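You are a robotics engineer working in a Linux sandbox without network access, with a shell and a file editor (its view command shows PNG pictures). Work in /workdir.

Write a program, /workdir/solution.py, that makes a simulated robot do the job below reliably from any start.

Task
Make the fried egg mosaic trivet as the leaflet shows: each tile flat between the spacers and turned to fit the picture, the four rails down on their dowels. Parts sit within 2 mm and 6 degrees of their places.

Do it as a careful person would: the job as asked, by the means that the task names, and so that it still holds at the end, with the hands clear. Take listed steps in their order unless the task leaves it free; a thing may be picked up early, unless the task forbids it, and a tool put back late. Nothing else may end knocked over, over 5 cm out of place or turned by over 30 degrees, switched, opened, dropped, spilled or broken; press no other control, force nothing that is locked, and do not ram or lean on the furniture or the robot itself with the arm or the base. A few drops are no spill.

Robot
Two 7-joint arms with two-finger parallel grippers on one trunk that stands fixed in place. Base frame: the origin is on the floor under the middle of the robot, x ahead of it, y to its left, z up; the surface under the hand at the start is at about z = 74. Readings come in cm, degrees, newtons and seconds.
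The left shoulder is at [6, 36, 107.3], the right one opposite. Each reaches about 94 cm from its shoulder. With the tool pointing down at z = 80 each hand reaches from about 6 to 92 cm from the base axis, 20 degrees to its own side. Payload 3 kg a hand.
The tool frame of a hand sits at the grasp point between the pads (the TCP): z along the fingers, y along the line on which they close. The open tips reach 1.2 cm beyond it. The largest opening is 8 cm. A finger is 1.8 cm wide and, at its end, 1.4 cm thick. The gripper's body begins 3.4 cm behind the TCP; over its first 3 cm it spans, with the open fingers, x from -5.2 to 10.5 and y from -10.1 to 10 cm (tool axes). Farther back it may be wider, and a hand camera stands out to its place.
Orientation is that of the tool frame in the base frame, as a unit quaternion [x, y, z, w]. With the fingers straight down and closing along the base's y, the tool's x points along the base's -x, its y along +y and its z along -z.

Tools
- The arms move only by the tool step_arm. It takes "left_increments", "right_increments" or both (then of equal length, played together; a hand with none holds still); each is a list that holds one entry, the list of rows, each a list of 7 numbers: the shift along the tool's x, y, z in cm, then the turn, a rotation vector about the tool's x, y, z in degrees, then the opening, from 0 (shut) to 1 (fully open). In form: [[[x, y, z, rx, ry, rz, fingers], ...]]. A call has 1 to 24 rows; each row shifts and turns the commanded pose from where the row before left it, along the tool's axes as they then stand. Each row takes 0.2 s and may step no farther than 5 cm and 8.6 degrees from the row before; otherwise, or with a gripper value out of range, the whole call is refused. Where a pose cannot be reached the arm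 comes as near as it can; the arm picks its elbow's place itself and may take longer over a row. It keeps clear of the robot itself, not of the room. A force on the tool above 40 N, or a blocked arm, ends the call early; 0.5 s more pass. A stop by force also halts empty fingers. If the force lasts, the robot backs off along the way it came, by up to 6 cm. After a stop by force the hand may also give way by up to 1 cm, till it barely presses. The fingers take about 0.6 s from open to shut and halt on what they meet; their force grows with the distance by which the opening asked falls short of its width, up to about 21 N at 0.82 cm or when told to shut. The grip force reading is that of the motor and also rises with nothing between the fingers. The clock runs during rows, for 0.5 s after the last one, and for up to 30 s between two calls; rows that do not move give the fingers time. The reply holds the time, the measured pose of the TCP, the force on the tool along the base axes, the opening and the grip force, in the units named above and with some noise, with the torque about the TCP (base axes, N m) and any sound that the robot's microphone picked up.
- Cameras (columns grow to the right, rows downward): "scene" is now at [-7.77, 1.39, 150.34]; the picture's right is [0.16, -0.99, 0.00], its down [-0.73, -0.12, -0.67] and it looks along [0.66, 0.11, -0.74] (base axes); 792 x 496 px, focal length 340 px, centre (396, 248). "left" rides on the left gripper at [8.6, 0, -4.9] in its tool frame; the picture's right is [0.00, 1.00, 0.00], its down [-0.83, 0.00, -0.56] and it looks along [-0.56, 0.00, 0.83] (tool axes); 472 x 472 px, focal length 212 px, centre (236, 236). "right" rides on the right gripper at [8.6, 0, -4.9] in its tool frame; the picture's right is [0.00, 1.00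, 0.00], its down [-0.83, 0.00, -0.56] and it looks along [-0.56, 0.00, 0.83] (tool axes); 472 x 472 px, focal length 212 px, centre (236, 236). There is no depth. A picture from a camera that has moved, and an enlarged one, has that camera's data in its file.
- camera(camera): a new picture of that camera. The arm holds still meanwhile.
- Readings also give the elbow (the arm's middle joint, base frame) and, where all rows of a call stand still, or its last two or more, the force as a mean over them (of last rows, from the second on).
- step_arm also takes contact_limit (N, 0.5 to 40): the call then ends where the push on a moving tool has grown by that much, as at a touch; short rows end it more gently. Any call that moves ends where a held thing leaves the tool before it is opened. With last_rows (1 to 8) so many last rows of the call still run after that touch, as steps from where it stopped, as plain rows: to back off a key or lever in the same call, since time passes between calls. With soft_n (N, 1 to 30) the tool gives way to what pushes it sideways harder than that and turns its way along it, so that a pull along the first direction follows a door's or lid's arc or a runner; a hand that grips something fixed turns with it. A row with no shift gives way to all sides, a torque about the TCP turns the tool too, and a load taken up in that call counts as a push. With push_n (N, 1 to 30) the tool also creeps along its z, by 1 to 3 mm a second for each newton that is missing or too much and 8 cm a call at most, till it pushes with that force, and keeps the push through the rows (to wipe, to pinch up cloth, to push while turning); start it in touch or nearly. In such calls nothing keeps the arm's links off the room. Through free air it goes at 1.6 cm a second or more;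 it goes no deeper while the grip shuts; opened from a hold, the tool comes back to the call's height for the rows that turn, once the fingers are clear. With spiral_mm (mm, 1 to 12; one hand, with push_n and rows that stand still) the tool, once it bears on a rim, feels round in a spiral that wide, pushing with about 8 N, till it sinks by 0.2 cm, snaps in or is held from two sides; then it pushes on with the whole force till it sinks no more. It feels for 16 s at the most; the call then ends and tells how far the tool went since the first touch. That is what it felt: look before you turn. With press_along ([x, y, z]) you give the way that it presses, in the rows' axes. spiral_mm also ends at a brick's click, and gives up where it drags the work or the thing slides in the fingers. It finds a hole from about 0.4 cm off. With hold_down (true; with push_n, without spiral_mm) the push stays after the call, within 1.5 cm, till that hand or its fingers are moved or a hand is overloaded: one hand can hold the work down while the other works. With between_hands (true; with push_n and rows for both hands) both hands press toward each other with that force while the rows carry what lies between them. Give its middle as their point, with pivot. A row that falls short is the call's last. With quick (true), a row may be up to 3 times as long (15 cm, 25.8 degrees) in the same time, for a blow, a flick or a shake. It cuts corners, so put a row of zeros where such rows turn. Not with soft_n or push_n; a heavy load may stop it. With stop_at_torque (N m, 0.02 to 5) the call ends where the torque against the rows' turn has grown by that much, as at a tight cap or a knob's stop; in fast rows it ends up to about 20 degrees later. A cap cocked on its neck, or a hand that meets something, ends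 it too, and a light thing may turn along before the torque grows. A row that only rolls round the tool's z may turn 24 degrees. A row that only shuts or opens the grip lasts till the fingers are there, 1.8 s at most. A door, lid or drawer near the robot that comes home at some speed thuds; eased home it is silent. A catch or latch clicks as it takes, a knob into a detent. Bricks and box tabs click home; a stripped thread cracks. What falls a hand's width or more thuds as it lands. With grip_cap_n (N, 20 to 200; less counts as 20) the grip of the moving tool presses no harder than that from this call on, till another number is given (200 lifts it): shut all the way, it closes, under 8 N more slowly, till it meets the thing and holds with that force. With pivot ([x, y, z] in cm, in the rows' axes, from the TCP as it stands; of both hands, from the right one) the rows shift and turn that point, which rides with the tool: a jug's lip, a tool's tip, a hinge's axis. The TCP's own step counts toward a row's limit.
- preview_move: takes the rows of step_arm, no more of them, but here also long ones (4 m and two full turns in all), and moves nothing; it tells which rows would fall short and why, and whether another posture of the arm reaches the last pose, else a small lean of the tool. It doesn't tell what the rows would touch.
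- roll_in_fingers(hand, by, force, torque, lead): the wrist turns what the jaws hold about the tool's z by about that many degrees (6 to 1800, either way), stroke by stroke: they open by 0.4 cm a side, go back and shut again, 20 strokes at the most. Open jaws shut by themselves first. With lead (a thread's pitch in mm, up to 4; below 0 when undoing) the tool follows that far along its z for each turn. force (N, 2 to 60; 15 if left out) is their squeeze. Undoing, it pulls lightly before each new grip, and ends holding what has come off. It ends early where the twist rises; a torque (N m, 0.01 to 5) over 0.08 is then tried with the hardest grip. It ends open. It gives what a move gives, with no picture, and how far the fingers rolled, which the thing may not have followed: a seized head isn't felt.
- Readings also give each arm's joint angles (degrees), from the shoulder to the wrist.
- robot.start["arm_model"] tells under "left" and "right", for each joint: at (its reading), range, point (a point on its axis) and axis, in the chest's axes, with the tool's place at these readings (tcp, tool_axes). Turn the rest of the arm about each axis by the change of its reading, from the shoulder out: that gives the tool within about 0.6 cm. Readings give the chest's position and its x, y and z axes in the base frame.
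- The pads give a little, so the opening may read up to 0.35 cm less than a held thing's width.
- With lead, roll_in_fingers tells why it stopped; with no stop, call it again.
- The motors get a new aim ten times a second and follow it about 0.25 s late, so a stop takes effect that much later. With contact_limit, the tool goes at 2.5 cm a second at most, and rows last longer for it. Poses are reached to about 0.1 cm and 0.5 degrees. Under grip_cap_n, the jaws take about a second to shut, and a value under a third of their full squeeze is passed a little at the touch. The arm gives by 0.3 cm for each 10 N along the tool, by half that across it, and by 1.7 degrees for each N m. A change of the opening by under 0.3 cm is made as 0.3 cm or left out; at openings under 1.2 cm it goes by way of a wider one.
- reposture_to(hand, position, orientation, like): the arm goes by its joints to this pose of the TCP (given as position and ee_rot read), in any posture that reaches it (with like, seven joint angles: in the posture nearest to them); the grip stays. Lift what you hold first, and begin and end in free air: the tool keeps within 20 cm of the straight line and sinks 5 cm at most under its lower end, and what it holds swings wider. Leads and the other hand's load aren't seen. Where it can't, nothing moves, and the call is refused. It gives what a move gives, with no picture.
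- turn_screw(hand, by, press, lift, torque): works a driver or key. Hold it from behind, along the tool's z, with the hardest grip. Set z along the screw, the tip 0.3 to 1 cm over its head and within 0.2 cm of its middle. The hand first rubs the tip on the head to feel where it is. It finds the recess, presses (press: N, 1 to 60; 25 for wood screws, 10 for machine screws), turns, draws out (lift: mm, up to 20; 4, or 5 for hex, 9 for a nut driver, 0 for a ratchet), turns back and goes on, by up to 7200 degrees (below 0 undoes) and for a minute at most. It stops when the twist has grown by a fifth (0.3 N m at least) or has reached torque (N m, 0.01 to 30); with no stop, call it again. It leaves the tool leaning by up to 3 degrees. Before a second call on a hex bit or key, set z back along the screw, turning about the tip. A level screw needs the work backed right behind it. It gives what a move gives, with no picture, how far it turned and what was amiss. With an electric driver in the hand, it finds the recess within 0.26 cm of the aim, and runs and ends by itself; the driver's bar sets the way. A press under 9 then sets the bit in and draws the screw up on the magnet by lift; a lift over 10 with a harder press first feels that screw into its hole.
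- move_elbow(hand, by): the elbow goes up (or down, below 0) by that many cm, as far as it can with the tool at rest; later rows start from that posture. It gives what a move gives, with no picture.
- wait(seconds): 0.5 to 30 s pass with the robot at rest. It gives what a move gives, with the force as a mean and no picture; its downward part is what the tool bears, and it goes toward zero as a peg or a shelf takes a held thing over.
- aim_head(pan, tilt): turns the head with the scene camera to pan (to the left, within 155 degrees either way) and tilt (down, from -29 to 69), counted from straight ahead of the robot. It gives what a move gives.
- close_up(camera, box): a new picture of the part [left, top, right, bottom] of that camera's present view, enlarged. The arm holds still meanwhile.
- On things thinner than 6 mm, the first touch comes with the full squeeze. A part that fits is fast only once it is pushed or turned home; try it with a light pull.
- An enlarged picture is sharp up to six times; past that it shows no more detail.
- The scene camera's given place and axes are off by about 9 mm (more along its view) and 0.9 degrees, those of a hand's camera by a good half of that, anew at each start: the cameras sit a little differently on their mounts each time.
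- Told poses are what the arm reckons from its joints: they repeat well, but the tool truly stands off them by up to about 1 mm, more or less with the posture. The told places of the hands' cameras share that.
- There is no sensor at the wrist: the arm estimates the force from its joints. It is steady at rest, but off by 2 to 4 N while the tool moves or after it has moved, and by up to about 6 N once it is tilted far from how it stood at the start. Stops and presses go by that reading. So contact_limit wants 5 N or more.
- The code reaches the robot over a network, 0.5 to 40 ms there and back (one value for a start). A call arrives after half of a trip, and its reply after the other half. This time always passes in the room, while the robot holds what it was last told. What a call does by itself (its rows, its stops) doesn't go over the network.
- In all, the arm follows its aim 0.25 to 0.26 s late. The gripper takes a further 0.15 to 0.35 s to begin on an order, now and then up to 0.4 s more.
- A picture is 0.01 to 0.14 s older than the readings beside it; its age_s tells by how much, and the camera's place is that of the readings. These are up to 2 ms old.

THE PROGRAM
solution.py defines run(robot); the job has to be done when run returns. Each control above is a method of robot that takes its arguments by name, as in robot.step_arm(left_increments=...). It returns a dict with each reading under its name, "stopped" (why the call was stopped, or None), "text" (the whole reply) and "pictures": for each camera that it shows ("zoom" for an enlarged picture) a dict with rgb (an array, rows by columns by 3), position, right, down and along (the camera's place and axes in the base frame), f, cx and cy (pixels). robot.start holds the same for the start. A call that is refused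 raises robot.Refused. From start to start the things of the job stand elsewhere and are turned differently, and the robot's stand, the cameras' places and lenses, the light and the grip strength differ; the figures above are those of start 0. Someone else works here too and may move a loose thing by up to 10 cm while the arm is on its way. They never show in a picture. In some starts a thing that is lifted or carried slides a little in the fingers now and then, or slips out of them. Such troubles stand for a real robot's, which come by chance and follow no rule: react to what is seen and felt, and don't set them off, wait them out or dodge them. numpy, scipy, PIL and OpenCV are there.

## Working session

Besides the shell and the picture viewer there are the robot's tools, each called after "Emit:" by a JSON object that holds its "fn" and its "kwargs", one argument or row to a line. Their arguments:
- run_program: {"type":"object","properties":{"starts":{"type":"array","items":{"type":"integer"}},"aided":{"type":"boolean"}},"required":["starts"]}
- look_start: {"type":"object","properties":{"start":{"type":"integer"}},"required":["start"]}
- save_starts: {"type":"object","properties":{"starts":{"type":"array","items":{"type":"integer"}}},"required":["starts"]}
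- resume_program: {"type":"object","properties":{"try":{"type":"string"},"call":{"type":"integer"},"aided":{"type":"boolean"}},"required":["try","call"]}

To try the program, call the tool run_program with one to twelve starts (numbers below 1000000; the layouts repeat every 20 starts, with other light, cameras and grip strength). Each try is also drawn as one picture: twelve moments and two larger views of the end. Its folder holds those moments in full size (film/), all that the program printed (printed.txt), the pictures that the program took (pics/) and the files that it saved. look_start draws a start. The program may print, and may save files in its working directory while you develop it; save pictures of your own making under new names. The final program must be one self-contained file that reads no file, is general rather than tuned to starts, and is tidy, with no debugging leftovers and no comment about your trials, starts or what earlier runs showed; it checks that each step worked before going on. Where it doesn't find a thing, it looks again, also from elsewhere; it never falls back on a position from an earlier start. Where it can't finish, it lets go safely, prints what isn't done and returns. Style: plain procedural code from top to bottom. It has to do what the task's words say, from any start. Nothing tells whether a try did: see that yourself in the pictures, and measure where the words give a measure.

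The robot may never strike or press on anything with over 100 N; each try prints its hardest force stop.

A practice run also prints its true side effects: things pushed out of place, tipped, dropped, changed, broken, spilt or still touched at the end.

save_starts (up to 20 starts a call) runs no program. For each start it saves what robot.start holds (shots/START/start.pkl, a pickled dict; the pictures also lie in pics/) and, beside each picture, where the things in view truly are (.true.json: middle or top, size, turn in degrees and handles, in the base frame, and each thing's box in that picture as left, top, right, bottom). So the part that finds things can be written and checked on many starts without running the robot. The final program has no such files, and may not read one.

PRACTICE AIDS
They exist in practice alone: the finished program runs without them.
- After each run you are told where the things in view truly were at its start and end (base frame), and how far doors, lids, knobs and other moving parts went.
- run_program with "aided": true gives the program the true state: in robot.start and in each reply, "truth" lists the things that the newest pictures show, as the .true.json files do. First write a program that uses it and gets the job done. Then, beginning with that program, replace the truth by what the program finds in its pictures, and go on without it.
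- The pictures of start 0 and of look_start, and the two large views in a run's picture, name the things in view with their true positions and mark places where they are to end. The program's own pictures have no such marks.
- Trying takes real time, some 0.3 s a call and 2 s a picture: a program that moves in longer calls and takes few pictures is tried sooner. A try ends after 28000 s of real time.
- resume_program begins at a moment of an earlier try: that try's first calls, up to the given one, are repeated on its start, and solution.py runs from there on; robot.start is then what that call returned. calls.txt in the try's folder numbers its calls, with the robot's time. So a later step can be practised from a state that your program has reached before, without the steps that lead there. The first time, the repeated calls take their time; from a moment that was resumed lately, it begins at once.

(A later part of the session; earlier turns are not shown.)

View /workdir/tmp/sc0.png

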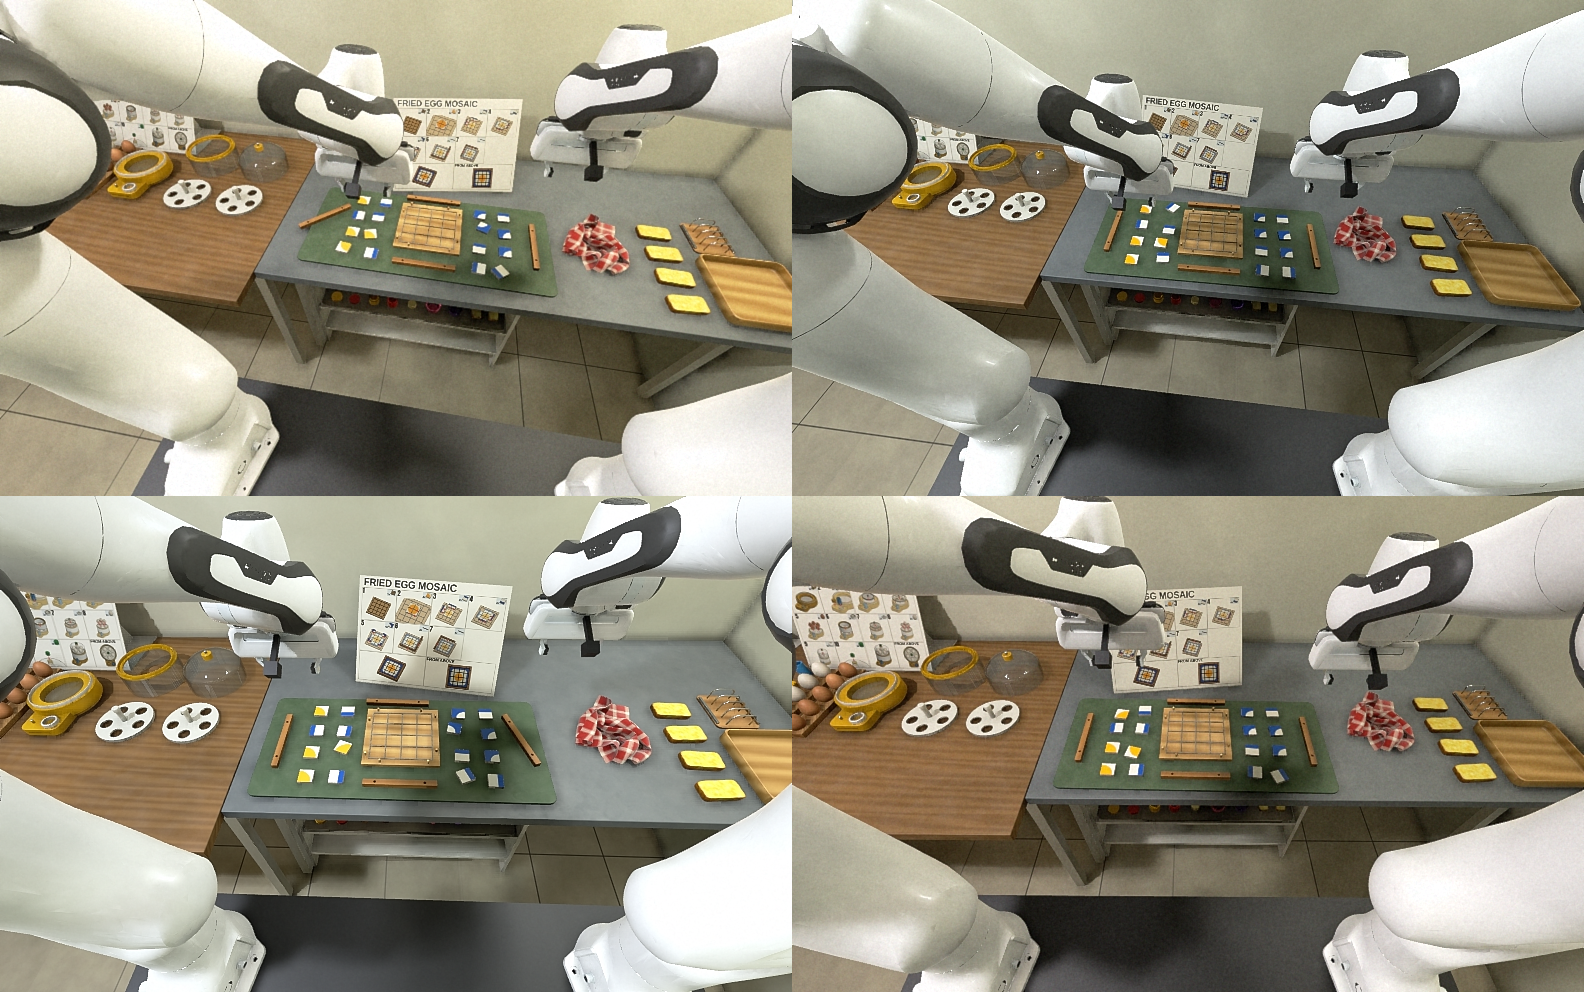

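View /workdir/tmp/sc4.png

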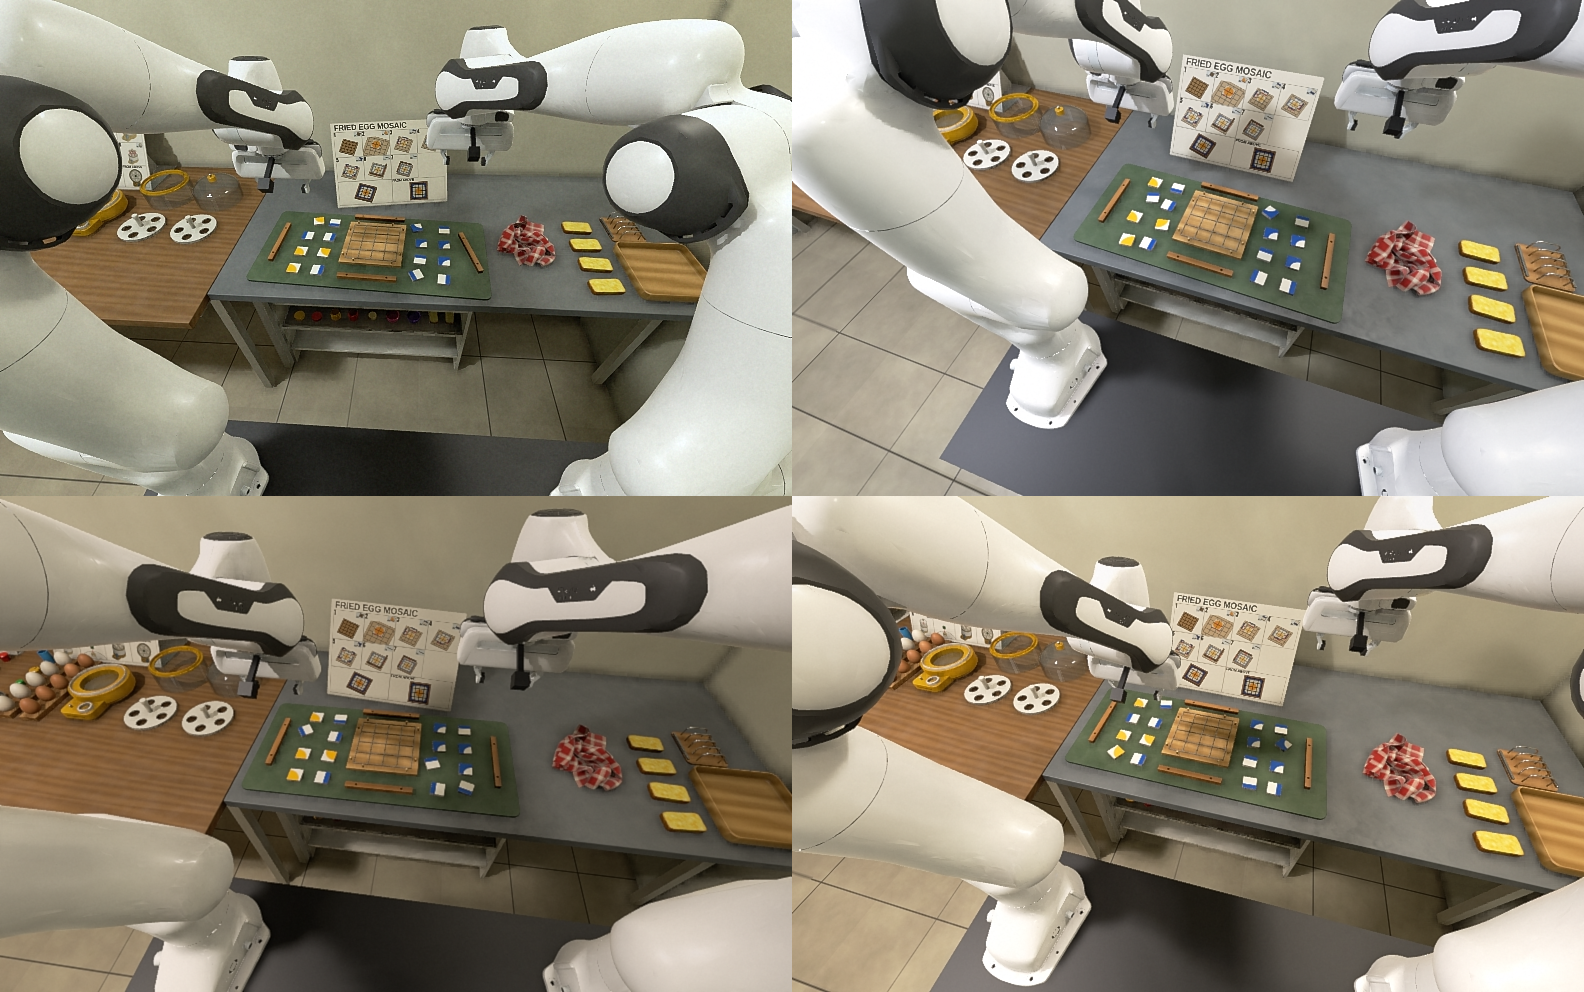

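```bash
cd /workdir; cat > lib0.py <<'E'
import numpy as np, cv2
from scipy.spatial.transform import Rotation as Rot
from PIL import Image

def down(yaw, pitch=0.0):
    base = np.array([[-1,0,0],[0,1,0],[0,0,-1.0]])
    return Rot.from_euler('z', yaw, degrees=True).as_matrix() @ base @ Rot.from_euler('y', pitch, degrees=True).as_matrix()

class Ctx: pass
S = Ctx()
def init(robot):
    S.robot = robot; S.r = robot.start
    S.cmd = {h:(np.array(S.r[h+'_position'],float), Rot.from_quat(S.r[h+'_ee_rot']).as_matrix()) for h in ('left','right')}
    S.grip = {h:S.r[h+'_width']/8 for h in ('left','right')}
def pose(h):
    return np.array(S.r[h+'_position'],float), Rot.from_quat(S.r[h+'_ee_rot']).as_matrix()
def move(h, p, R=None, g=None, step=4.0, extra=0, **kw):
    p0,R0 = pose(h)
    if R is None: R = R0
    if g is None: g = S.grip[h]
    S.grip[h]=g
    p=np.array(p,float)
    rv = Rot.from_matrix(R0.T@R).as_rotvec()
    n = int(max(1,np.ceil(np.linalg.norm(p-p0)/step),np.ceil(np.degrees(np.linalg.norm(rv))/8)))
    rows=[]; Rc=R0
    for i in range(n):
        rows.append([*map(float,Rc.T@(p-p0)/n), *map(float,np.degrees(rv/n)), float(g)])
        Rc = Rc@Rot.from_rotvec(rv/n).as_matrix()
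    rows += [[0,0,0,0,0,0,float(g)]]*extra
    for k in range(0,len(rows),24):
        S.r = S.robot.step_arm(**{h+'_increments':[rows[k:k+24]]}, **kw)
        if S.r['stopped']: print('stopped', S.r['stopped']); break
    return S.r
def proj(pic, P):
    d = np.asarray(P,float)-pic['position']
    z = d@pic['along']
    return np.stack([pic['cx']+pic['f']*(d@pic['right'])/z, pic['cy']+pic['f']*(d@pic['down'])/z],-1)
E
cat lib0.py > solution.py; cat >> solution.py <<'E'
def run(robot):
    init(robot)
    r = robot.close_up(camera='scene', box=[350,70,520,210])
    print(r['text']); print({k:(v if k!='rgb' else v.shape) for k,v in r['pictures']['zoom'].items()})
    r = robot.close_up(camera='scene', box=[355,75,440,150])
    r = robot.close_up(camera='scene', box=[425,75,515,155])
    r = robot.close_up(camera='scene', box=[355,125,440,200])
    r = robot.close_up(camera='scene', box=[420,125,510,205])
    r = robot.close_up(camera='scene', box=[350,195,455,300])
    r = move('left',[57.7,3.3,105],down(0,0))
    print(r['text']); print(r['pictures'].keys())
    r = robot.camera(camera='left')
    print(r['text'])
    r = robot.close_up(camera='left', box=[136,330,336,472])
    r = move('left',[57.7,3.3,88],down(0,0))
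    r = robot.camera(camera='left')
    r = robot.close_up(camera='left', box=[136,30,336,230])
    r = move('left',[65,3.3,92],down(0,20))
    r = robot.camera(camera='left')
    r = move('left',[62,3.3,92],down(0,-20))
    r = robot.camera(camera='left')
    print(r['text'])
E
```

```text
(no output)
```

Emit:
{"fn": "run_program", "kwargs": {
  "starts": [2],
  "aided": true
}}

```text
start 2: the program ran to its end; ended at 7 s after 16 calls; force stops 0; side effects: none; picture: runs/002_start2/film.png
truly, at the start (base frame, cm): trivet base middle [57.7, 3.3, 75.9], turned -90.0 degrees; yolk tile middle [44.3, 26.4, 75.2], turned -91.0 degrees; edge tile middle [59.3, 18.8, 75.2], turned 177.0 degrees; edge tile middle [51.6, -12.2, 75.2], turned -94.0 degrees; corner tile middle [61.0, -10.8, 75.2], turned -103.0 degrees; frame rail middle [42.7, 3.4, 75.4], turned -90.0 degrees; yolk tile middle [51.8, 26.3, 75.2], turned -91.0 degrees; edge tile middle [66.6, -19.8, 75.2], turned -89.0 degrees; edge tile middle [59.3, 26.3, 75.2], turned 1.0 degrees; corner tile middle [59.1, -19.7, 75.2], turned 5.0 degrees; frame rail middle [70.6, 4.8, 75.4], turned -92.0 degrees; yolk tile middle [53.7, 18.4, 75.2], turned -20.0 degrees; edge tile middle [44.1, -19.6, 75.2], turned 177.0 degrees; edge tile middle [45.4, -12.5, 75.2], turned -156.0 degrees; corner tile middle [51.6, -19.7, 75.2], turned -2.0 degrees; frame rail middle [55.9, 34.8, 75.4], turned 0.0 degrees
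truly, at the end (base frame, cm): trivet base middle [57.7, 3.3, 75.9], turned -90.0 degrees; yolk tile middle [44.3, 26.4, 75.2], turned -91.0 degrees; edge tile middle [59.3, 18.8, 75.2], turned 177.0 degrees; edge tile middle [51.6, -12.2, 75.2], turned -94.0 degrees; corner tile middle [61.0, -10.8, 75.2], turned -103.0 degrees; frame rail middle [42.7, 3.4, 75.4], turned -90.0 degrees; yolk tile middle [51.8, 26.3, 75.2], turned -91.0 degrees; edge tile middle [66.6, -19.8, 75.2], turned -89.0 degrees; edge tile middle [59.3, 26.3, 75.2], turned 1.0 degrees; corner tile middle [59.1, -19.7, 75.2], turned 5.0 degrees; frame rail middle [70.6, 4.8, 75.4], turned -92.0 degrees; yolk tile middle [53.7, 18.4, 75.2], turned -20.0 degrees; edge tile middle [44.1, -19.6, 75.2], turned 177.0 degrees; edge tile middle [45.4, -12.5, 75.2], turned -156.0 degrees; corner tile middle [51.6, -19.7, 75.2], turned -2.0 degrees; frame rail middle [55.9, 34.8, 75.4], turned 0.0 degrees
3.54 times; it has an f, cx and cy of its own
{'position': array([ -7.82,   0.43, 150.13]), 'right': array([ 0.049 , -0.9988,  0.    ]), 'down': array([-0.7579, -0.0372, -0.6513]), 'along': array([ 0.6505,  0.0319, -0.7588]), 'f': 1324.9, 'cx': 257.8, 'cy': 630.6, 'age_s': 0.082, 'rgb': (496, 792, 3)}
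time_s: 2.0
left_position: [57.63, 3.26, 104.95]
left_ee_rot: [0.0, 1.0, 0.002, -0.001]
left_force: [-0.1, 2.3, -2.9]
left_moment: [-0.27, -0.01, -0.1]
left_width: 8.0
left_grasp_force: 0.0
left_joint angles: [17.4, 12.5, 16.2, 106.0, -4.1, 62.2, 35.1]
left_elbow: [19.2, 29.41, 136.38]
right_position: [61.88, -32.62, 100.67]
right_ee_rot: [0.0, 1.0, 0.0, 0.001]
right_force: [-0.1, 0.2, 0.2]
right_moment: [0.12, -0.01, -0.01]
right_width: 8.0
right_grasp_force: 0.0
right_joint angles: [4.9, 6.0, -1.4, 121.0, 0.1, 52.9, 3.3]
right_elbow: [17.51, -35.21, 137.9]
left joints allow a turn about the tool's z of: [250.0, -80.0]
chest position: [0.01, 0.02, 107.3]
chest axes: [[1.0, 0.0, 0.0001], [0.0, 1.0, -0.0002], [-0.0001, 0.0002, 1.0]]
head pan, tilt: [2.8, 49.4]
dict_keys([])
taken
taken
```

```bash
cd /workdir; ls -R runs/002_start2; cat runs/002_start2/calls.txt | cut -c1-200; head -20 runs/002_start2/printed.txt
```

```text
runs/002_start2:
calls.txt
film
film.png
pics
printed.txt
solution.py

runs/002_start2/film:
00_0s.png
01_0s.png
02_0s.png
03_5s.png
04_5s.png
05_5s.png
06_5s.png
07_5s.png
08_5s.png
09_7s.png
10_7s.png
11_7s.png

runs/002_start2/pics:
000_left.json
000_left.png
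000_right.json
000_right.png
000_scene.json
000_scene.png
001_zoom.json
001_zoom.png
002_zoom.json
002_zoom.png
003_zoom.json
003_zoom.png
004_zoom.json
004_zoom.png
005_zoom.json
005_zoom.png
006_zoom.json
006_zoom.png
008_left.json
008_left.png
009_zoom.json
009_zoom.png
011_left.json
011_left.png
012_zoom.json
012_zoom.png
015_left.json
015_left.png
017_left.json
017_left.png
1 0.0 s close_up
2 0.1 s close_up
3 0.1 s close_up
4 0.2 s close_up
5 0.2 s close_up
6 0.3 s close_up
7 2.0 s step_arm
8 2.1 s camera
9 2.1 s close_up
10 3.7 s step_arm
11 3.7 s camera
12 3.7 s close_up
13 5.0 s step_arm
14 5.1 s camera
15 6.6 s step_arm
16 6.7 s camera
3.54 times; it has an f, cx and cy of its own
{'position': array([ -7.82,   0.43, 150.13]), 'right': array([ 0.049 , -0.9988,  0.    ]), 'down': array([-0.7579, -0.0372, -0.6513]), 'along': array([ 0.6505,  0.0319, -0.7588]), 'f': 1324.9, 'cx': 257.8, 'cy': 630.6, 'age_s': 0.082, 'rgb': (496, 792, 3)}
time_s: 2.0
left_position: [57.63, 3.26, 104.95]
left_ee_rot: [0.0, 1.0, 0.002, -0.001]
left_force: [-0.1, 2.3, -2.9]
left_moment: [-0.27, -0.01, -0.1]
left_width: 8.0
left_grasp_force: 0.0
left_joint angles: [17.4, 12.5, 16.2, 106.0, -4.1, 62.2, 35.1]
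left_elbow: [19.2, 29.41, 136.38]
right_position: [61.88, -32.62, 100.67]
right_ee_rot: [0.0, 1.0, 0.0, 0.001]
right_force: [-0.1, 0.2, 0.2]
right_moment: [0.12, -0.01, -0.01]
right_width: 8.0
right_grasp_force: 0.0
right_joint angles: [4.9, 6.0, -1.4, 121.0, 0.1, 52.9, 3.3]
right_elbow: [17.51, -35.21, 137.9]
left joints allow a turn about the tool's z of: [250.0, -80.0]
```

View /workdir/runs/002_start2/film.png

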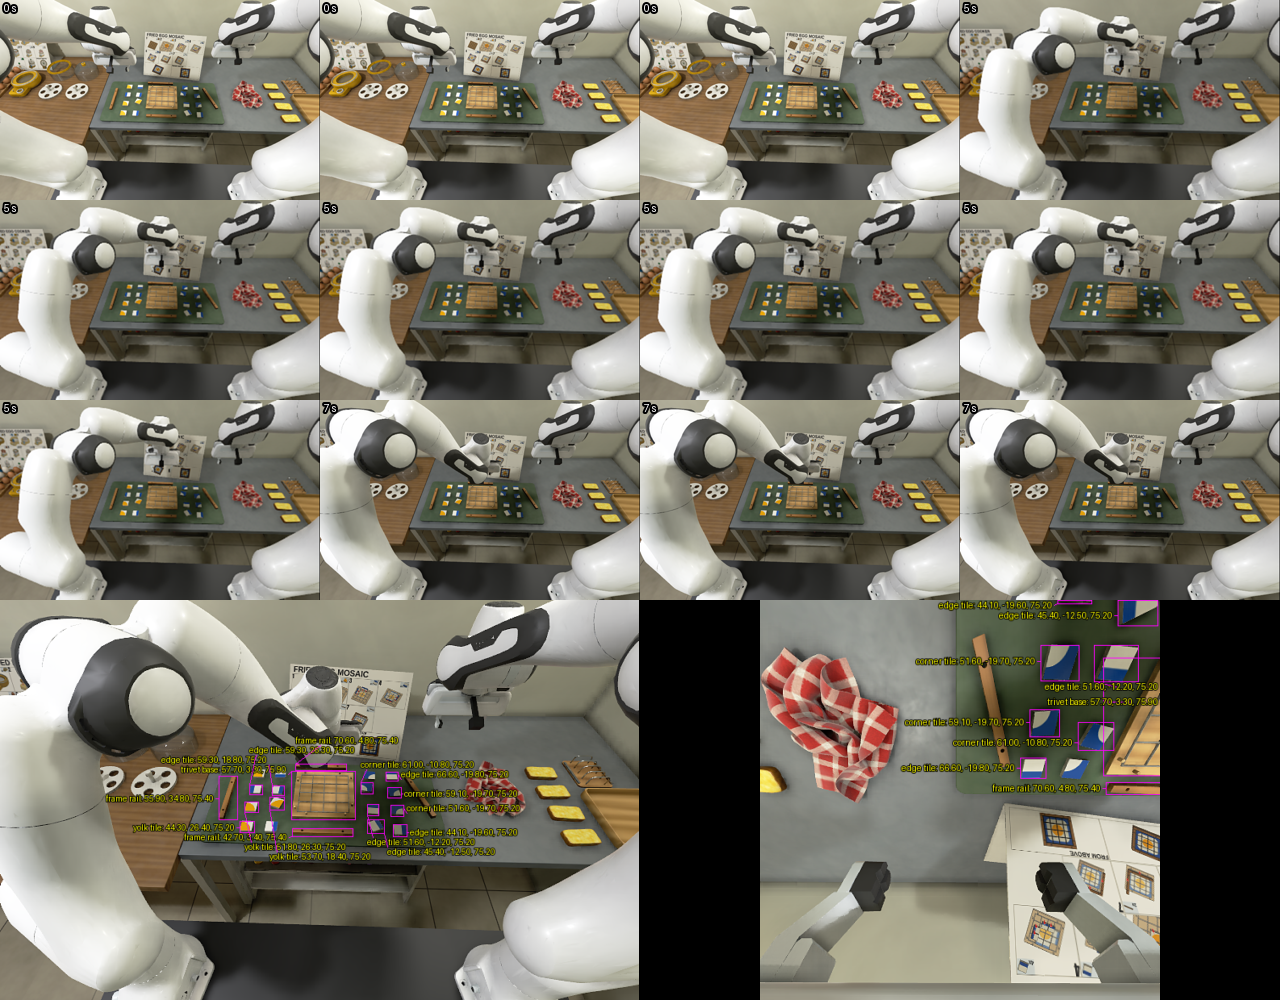

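View /workdir/runs/002_start2/pics/001_zoom.png

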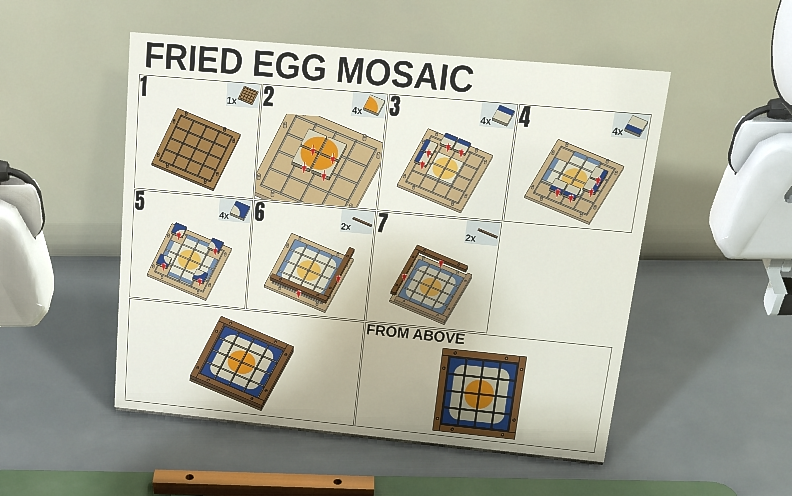

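```bash
cd /workdir; python3 -c "
from PIL import Image; import numpy as np
p='runs/002_start2/pics/'
a=[np.array(Image.open(p+f'00{i}_zoom.png')) for i in (2,3,4,5)]
Image.fromarray(np.vstack([np.hstack(a[:2]),np.hstack(a[2:])])).save('tmp/a.png')
a=[np.array(Image.open(p+f)) for f in ('008_left.png','009_zoom.png','011_left.png','012_zoom.png','015_left.png','017_left.png')]
Image.fromarray(np.vstack([np.hstack(a[:3]),np.hstack(a[3:])])).save('tmp/b.png')
"
```

```text
(no output)
```

View /workdir/tmp/a.png

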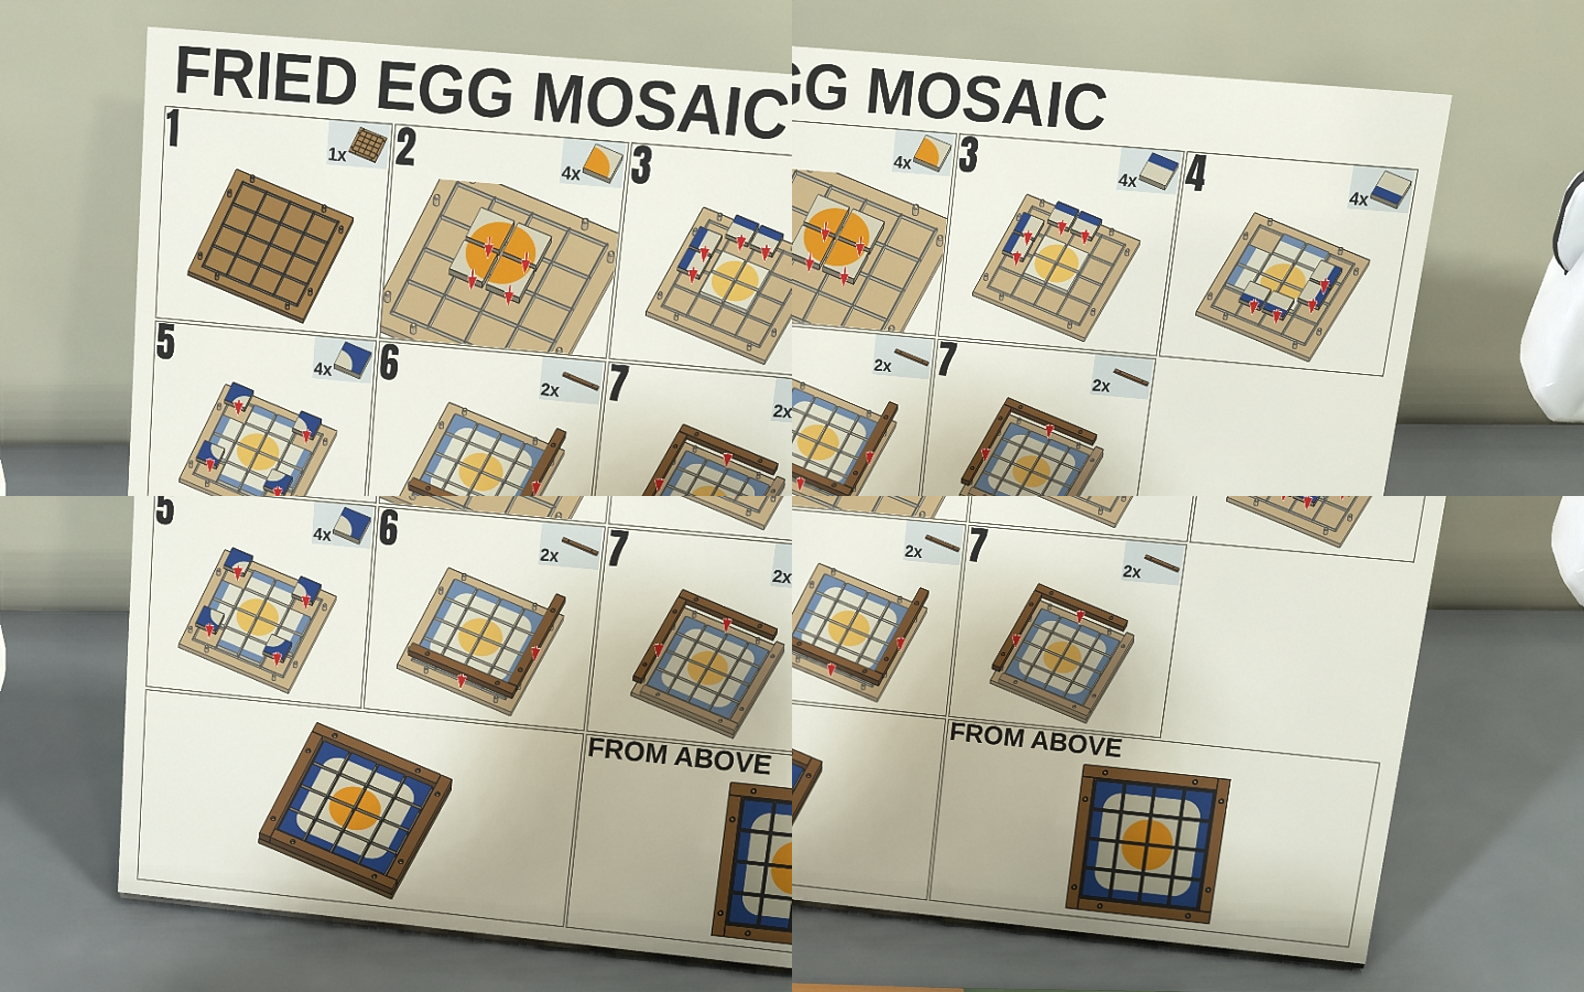

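View /workdir/tmp/b.png

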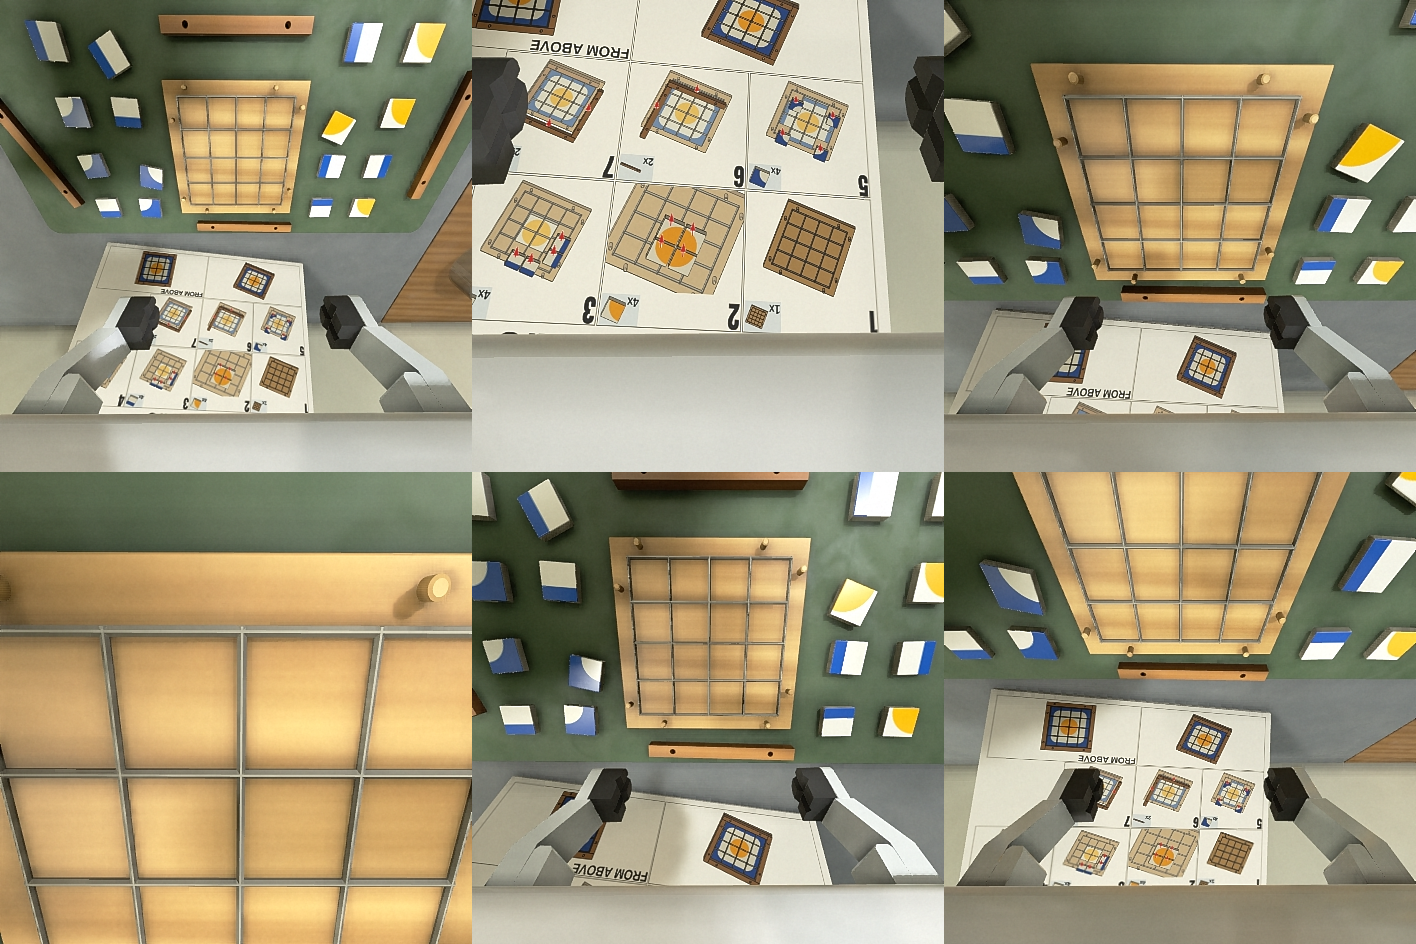

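```bash
cd /workdir; cat >> lib0.py <<'E'
import pickle
PICS=[]
def keep(h, r, key, tag):
    p=dict(r['pictures'][key]); p['hand']=h; p['tag']=tag
    if h in ('left','right'):
        p['tcp']=np.array(r.get(h+'_position',S.r[h+'_position'])); p['quat']=np.array(r.get(h+'_ee_rot',S.r[h+'_ee_rot'])); p['joints']=S.r[h+'_joint angles']; p['width']=S.r[h+'_width']
    PICS.append(p); return p
def cam(h, tag=''):
    return keep(h,S.robot.camera(camera=h),h,tag)
def zoom(h, full, P, half, tag=''):
    u,v=proj(full,P)
    u=float(np.clip(u,half,472-half)); v=float(np.clip(v,half,472-half))
    return keep(h,S.robot.close_up(camera=h, box=[u-half,v-half,u+half,v+half]),'zoom',tag)
def dump():
    pickle.dump(PICS,open('pics.pkl','wb'))
E
cat lib0.py > solution.py; cat >> solution.py <<'E'
def run(robot):
    init(robot)
    B=np.array([57.7,3.3,76.0])
    r=robot.camera(camera='left'); print(r.keys()); print(r['pictures']['left'])
    for (d,yaw,pit) in [((7,0,17),0,20),((4,0,10),0,0),((0,4,10),60,0),((0,-4,10),-60,0),((0,0,14),-90,15),((0,0,14),90,15),((0,0,6),0,0),((-6,0,4),0,0)]:
        move('left',B+d,down(yaw,pit),extra=2)
        f=cam('left','base')
        print(S.r['left_position'],S.r['left_joint angles'])
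    move('left',B+(-6,6,3),down(0,0),extra=2)
    f=cam('left','base')
    zoom('left',f,B+(-9,6,0.5),40,'dowel')
    zoom('left',f,B+(-8,8,0.5),40,'corner')
    zoom('left',f,B+(-4,4,0.2),40,'cross')
    move('left',B+(-6,6,10),down(0,0))
    move('left',[44.3+2,26.4,86],down(0,0))
    move('left',[44.3+2,26.4,79],down(0,0),extra=2)
    f=cam('left','tile')
    zoom('left',f,[44.3,26.4,75.5],70,'tile')
    move('left',[44.3+2,26.4,86],down(0,0))
    move('left',[42.7+4,3.4+6,86],down(0,0))
    move('left',[42.7+5,3.4+6,80],down(0,0),extra=2)
    f=cam('left','rail')
    zoom('left',f,[42.7,3.4+6.5,75.5],80,'rail')
    move('left',[50,8,100],down(0,0),g=0.45,extra=4)
    f=cam('left','fing')
    zoom('left',f,[50,8,100],70,'fing')
    print(S.r['text'])
    move('right',[50,-20,102],down(90,-20),extra=2)
    f=cam('right','fing')
    zoom('right',f,[50,8,100.5],30,'fing')
    f=keep('scene',robot.camera(camera='scene'),'scene','fing')
    u,v=proj(f,[50,8,100.5])
    keep('scene',robot.close_up(camera='scene',box=[u-40,v-25,u+40,v+25]),'zoom','fing')
    dump()
E
```

```text
(no output)
```

Emit:
{"fn": "run_program", "kwargs": {
  "starts": [2]
}}

```text
start 2: the program ran to its end; ended at 39 s after 41 calls; force stops 0; side effects: none; picture: runs/003_start2/film.png
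truly, at the start (base frame, cm): trivet base middle [57.7, 3.3, 75.9], turned -90.0 degrees; yolk tile middle [44.3, 26.4, 75.2], turned -91.0 degrees; edge tile middle [59.3, 18.8, 75.2], turned 177.0 degrees; edge tile middle [51.6, -12.2, 75.2], turned -94.0 degrees; corner tile middle [61.0, -10.8, 75.2], turned -103.0 degrees; frame rail middle [42.7, 3.4, 75.4], turned -90.0 degrees; yolk tile middle [51.8, 26.3, 75.2], turned -91.0 degrees; edge tile middle [66.6, -19.8, 75.2], turned -89.0 degrees; edge tile middle [59.3, 26.3, 75.2], turned 1.0 degrees; corner tile middle [59.1, -19.7, 75.2], turned 5.0 degrees; frame rail middle [70.6, 4.8, 75.4], turned -92.0 degrees; yolk tile middle [53.7, 18.4, 75.2], turned -20.0 degrees; edge tile middle [44.1, -19.6, 75.2], turned 177.0 degrees; edge tile middle [45.4, -12.5, 75.2], turned -156.0 degrees; corner tile middle [51.6, -19.7, 75.2], turned -2.0 degrees; frame rail middle [55.9, 34.8, 75.4], turned 0.0 degrees
truly, at the end (base frame, cm): trivet base middle [57.7, 3.3, 75.9], turned -90.0 degrees; yolk tile middle [44.3, 26.4, 75.2], turned -91.0 degrees; edge tile middle [59.3, 18.8, 75.2], turned 177.0 degrees; edge tile middle [51.6, -12.2, 75.2], turned -94.0 degrees; corner tile middle [61.0, -10.8, 75.2], turned -103.0 degrees; frame rail middle [42.7, 3.4, 75.4], turned -90.0 degrees; yolk tile middle [51.8, 26.3, 75.2], turned -91.0 degrees; edge tile middle [66.6, -19.8, 75.2], turned -89.0 degrees; edge tile middle [59.3, 26.3, 75.2], turned 1.0 degrees; corner tile middle [59.1, -19.7, 75.2], turned 5.0 degrees; frame rail middle [70.6, 4.8, 75.4], turned -92.0 degrees; yolk tile middle [53.7, 18.4, 75.2], turned -20.0 degrees; edge tile middle [44.1, -19.6, 75.2], turned 177.0 degrees;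 edge tile middle [45.4, -12.5, 75.2], turned -156.0 degrees; corner tile middle [51.6, -19.7, 75.2], turned -2.0 degrees; frame rail middle [55.9, 34.8, 75.4], turned 0.0 degrees
]), 'along': array([ 5.635e-01,  3.000e-04, -8.262e-01]), 'f': 212.5, 'cx': 236.0, 'cy': 236.0, 'age_s': 0.083, 'rgb': array([[[ 94,  96,  90],
        [101, 103,  97],
        [100, 103,  96],
        ...,
        [179, 140, 109],
        [176, 138, 106],
        [175, 138, 106]],

       [[105, 107, 102],
        [102, 105,  98],
        [100, 104,  96],
        ...,
        [181, 142, 110],
        [181, 144, 110],
        [180, 144, 109]],

       [[104, 106, 100],
        [104, 105,  99],
        [101, 104,  97],
        ...,
        [183, 145, 111],
        [183, 145, 111],
        [181, 144, 108]],

       ...,

       [[177, 171, 154],
        [177, 172, 154],
        [176, 172, 154],
        ...,
        [229, 229, 224],
        [228, 229, 224],
        [227, 229, 224]],

       [[176, 171, 154],
        [177, 172, 153],
        [176, 172, 153],
        ...,
        [226, 226, 221],
        [226, 227, 221],
        [226, 227, 223]],

       [[176, 170, 152],
        [176, 171, 152],
        [177, 172, 152],
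        ...,
        [226, 227, 221],
        [226, 227, 221],
        [226, 227, 221]]], shape=(472, 472, 3), dtype=uint8)}
[64.68, 3.29, 92.97] [17.9, 42.2, 12.3, 75.8, 1.1, 80.3, 28.1]
[61.7, 3.24, 86.04] [22.3, 32.7, 8.8, 105.2, -7.0, 42.5, 34.7]
[57.68, 7.32, 85.95] [31.3, 24.9, -2.3, 118.5, 1.7, 36.7, 87.9]
[57.74, -0.65, 85.98] [16.8, 32.4, 19.7, 108.1, -15.5, 42.0, -14.9]
[57.7, 3.31, 89.99] [16.8, 28.9, 20.6, 104.9, -25.7, 59.5, -38.7]
[57.71, 3.3, 89.95] [28.5, 21.4, 2.2, 118.8, 21.7, 34.2, 103.4]
[57.68, 3.33, 81.99] [24.3, 32.5, 8.1, 113.2, -7.5, 34.8, 37.1]
[51.69, 3.27, 80.02] [27.0, 29.1, 8.0, 123.8, -8.3, 27.7, 41.2]
time_s: 35.6
left_position: [49.94, 7.91, 100.05]
left_ee_rot: [-0.001, 1.0, 0.001, 0.002]
left_force: [0.4, 1.1, -1.9]
left_mean force: [0.35, 1.04, -1.64]
left_moment: [-0.2, 0.1, 0.02]
left_width: 3.61
left_grasp_force: 0.1
left_joint angles: [19.1, 0.4, 13.6, 129.2, -0.4, 50.3, 33.0]
left_elbow: [13.1, 31.5, 138.79]
right_position: [61.89, -32.62, 100.64]
right_ee_rot: [0.0, 1.0, 0.0, 0.001]
right_force: [1.3, 0.4, -1.8]
right_mean force: [1.43, 0.38, -1.76]
right_moment: [-0.04, 0.08, 0.13]
right_width: 8.0
right_grasp_force: 0.0
right_joint angles: [4.8, 6.0, -1.4, 121.0, 0.2, 52.9, 3.3]
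right_elbow: [17.51, -35.21, 137.9]
left joints allow a turn about the tool's z of: [240.0, -80.0]
chest position: [0.02, 0.0, 107.3]
chest axes: [[1.0, 0.0, 0.0], [0.0, 1.0, 0.0], [0.0, 0.0, 1.0]]
head pan, tilt: [2.8, 49.4]
```

```bash
cd /workdir; ls runs/003_start2; cat > sheet.py <<'E'
import sys, pickle, numpy as np, cv2
from PIL import Image
def sheet(ims, cols, out, w=472, labels=None):
    cells=[]
    for k,im in enumerate(ims):
        s=w/max(im.shape[:2]); im=cv2.resize(im,(int(im.shape[1]*s),int(im.shape[0]*s)),interpolation=cv2.INTER_AREA if s<1 else cv2.INTER_CUBIC)
        c=np.zeros((w,w,3),np.uint8); c[:im.shape[0],:im.shape[1]]=im
        cv2.putText(c,str(labels[k] if labels else k),(3,14),cv2.FONT_HERSHEY_SIMPLEX,0.5,(255,0,255),1)
        cells.append(c)
    while len(cells)%cols: cells.append(np.zeros((w,w,3),np.uint8))
    Image.fromarray(np.vstack([np.hstack(cells[i:i+cols]) for i in range(0,len(cells),cols)])).save(out)
E
python3 -c "
from sheet import *
P=pickle.load(open('runs/003_start2/pics.pkl','rb'))
for i,p in enumerate(P): print(i,p['tag'],p['f'],p['cx'],p['cy'],p['position'])
sheet([p['rgb'] for p in P[:9]],3,'tmp/a.png')
sheet([P[i]['rgb'] for i in (9,10,11,13,15,17,18,19,21)],3,'tmp/b.png')
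"
```

```text
calls.txt
film
film.png
pics
pics.pkl
printed.txt
solution.py
0 base 212.5 236.0 236.0 [ 58.25   3.33 100.54]
1 base 212.5 236.0 236.0 [53.11  3.31 90.96]
2 base 212.5 236.0 236.0 [ 5.342e+01 -7.000e-02  9.092e+01]
3 base 212.5 236.0 236.0 [53.44  6.87 90.9 ]
4 base 212.5 236.0 236.0 [57.69 10.42 97.  ]
5 base 212.5 236.0 236.0 [57.75 -3.7  96.95]
6 base 212.5 236.0 236.0 [49.09  3.42 86.97]
7 base 212.5 236.0 236.0 [43.12  3.36 84.95]
8 base 212.5 236.0 236.0 [43.09  9.25 83.96]
9 dowel 1253.7 234.8 175.2 [43.09  9.25 83.96]
10 corner 1253.7 -17.7 73.2 [43.09  9.25 83.96]
11 cross 1253.7 440.7 -211.2 [43.09  9.25 83.96]
12 tile 212.5 236.0 236.0 [37.81 26.43 83.96]
13 tile 716.4 240.7 190.5 [37.8  26.44 83.96]
14 rail 212.5 236.0 236.0 [39.07  9.52 84.94]
15 rail 626.9 210.3 382.3 [39.07  9.52 84.94]
16 fing 212.5 236.0 236.0 [ 41.29   7.94 104.98]
17 fing 716.4 233.6 -110.9 [ 41.29   7.94 104.98]
18 fing 212.5 236.0 236.0 [ 49.91 -29.82 103.6 ]
19 fing 1671.6 243.1 -764.6 [ 49.91 -29.82 103.6 ]
20 fing 374.0 396.0 248.0 [ -7.82   0.42 150.13]
21 fing 3702.3 628.6 826.2 [ -7.82   0.42 150.13]
```

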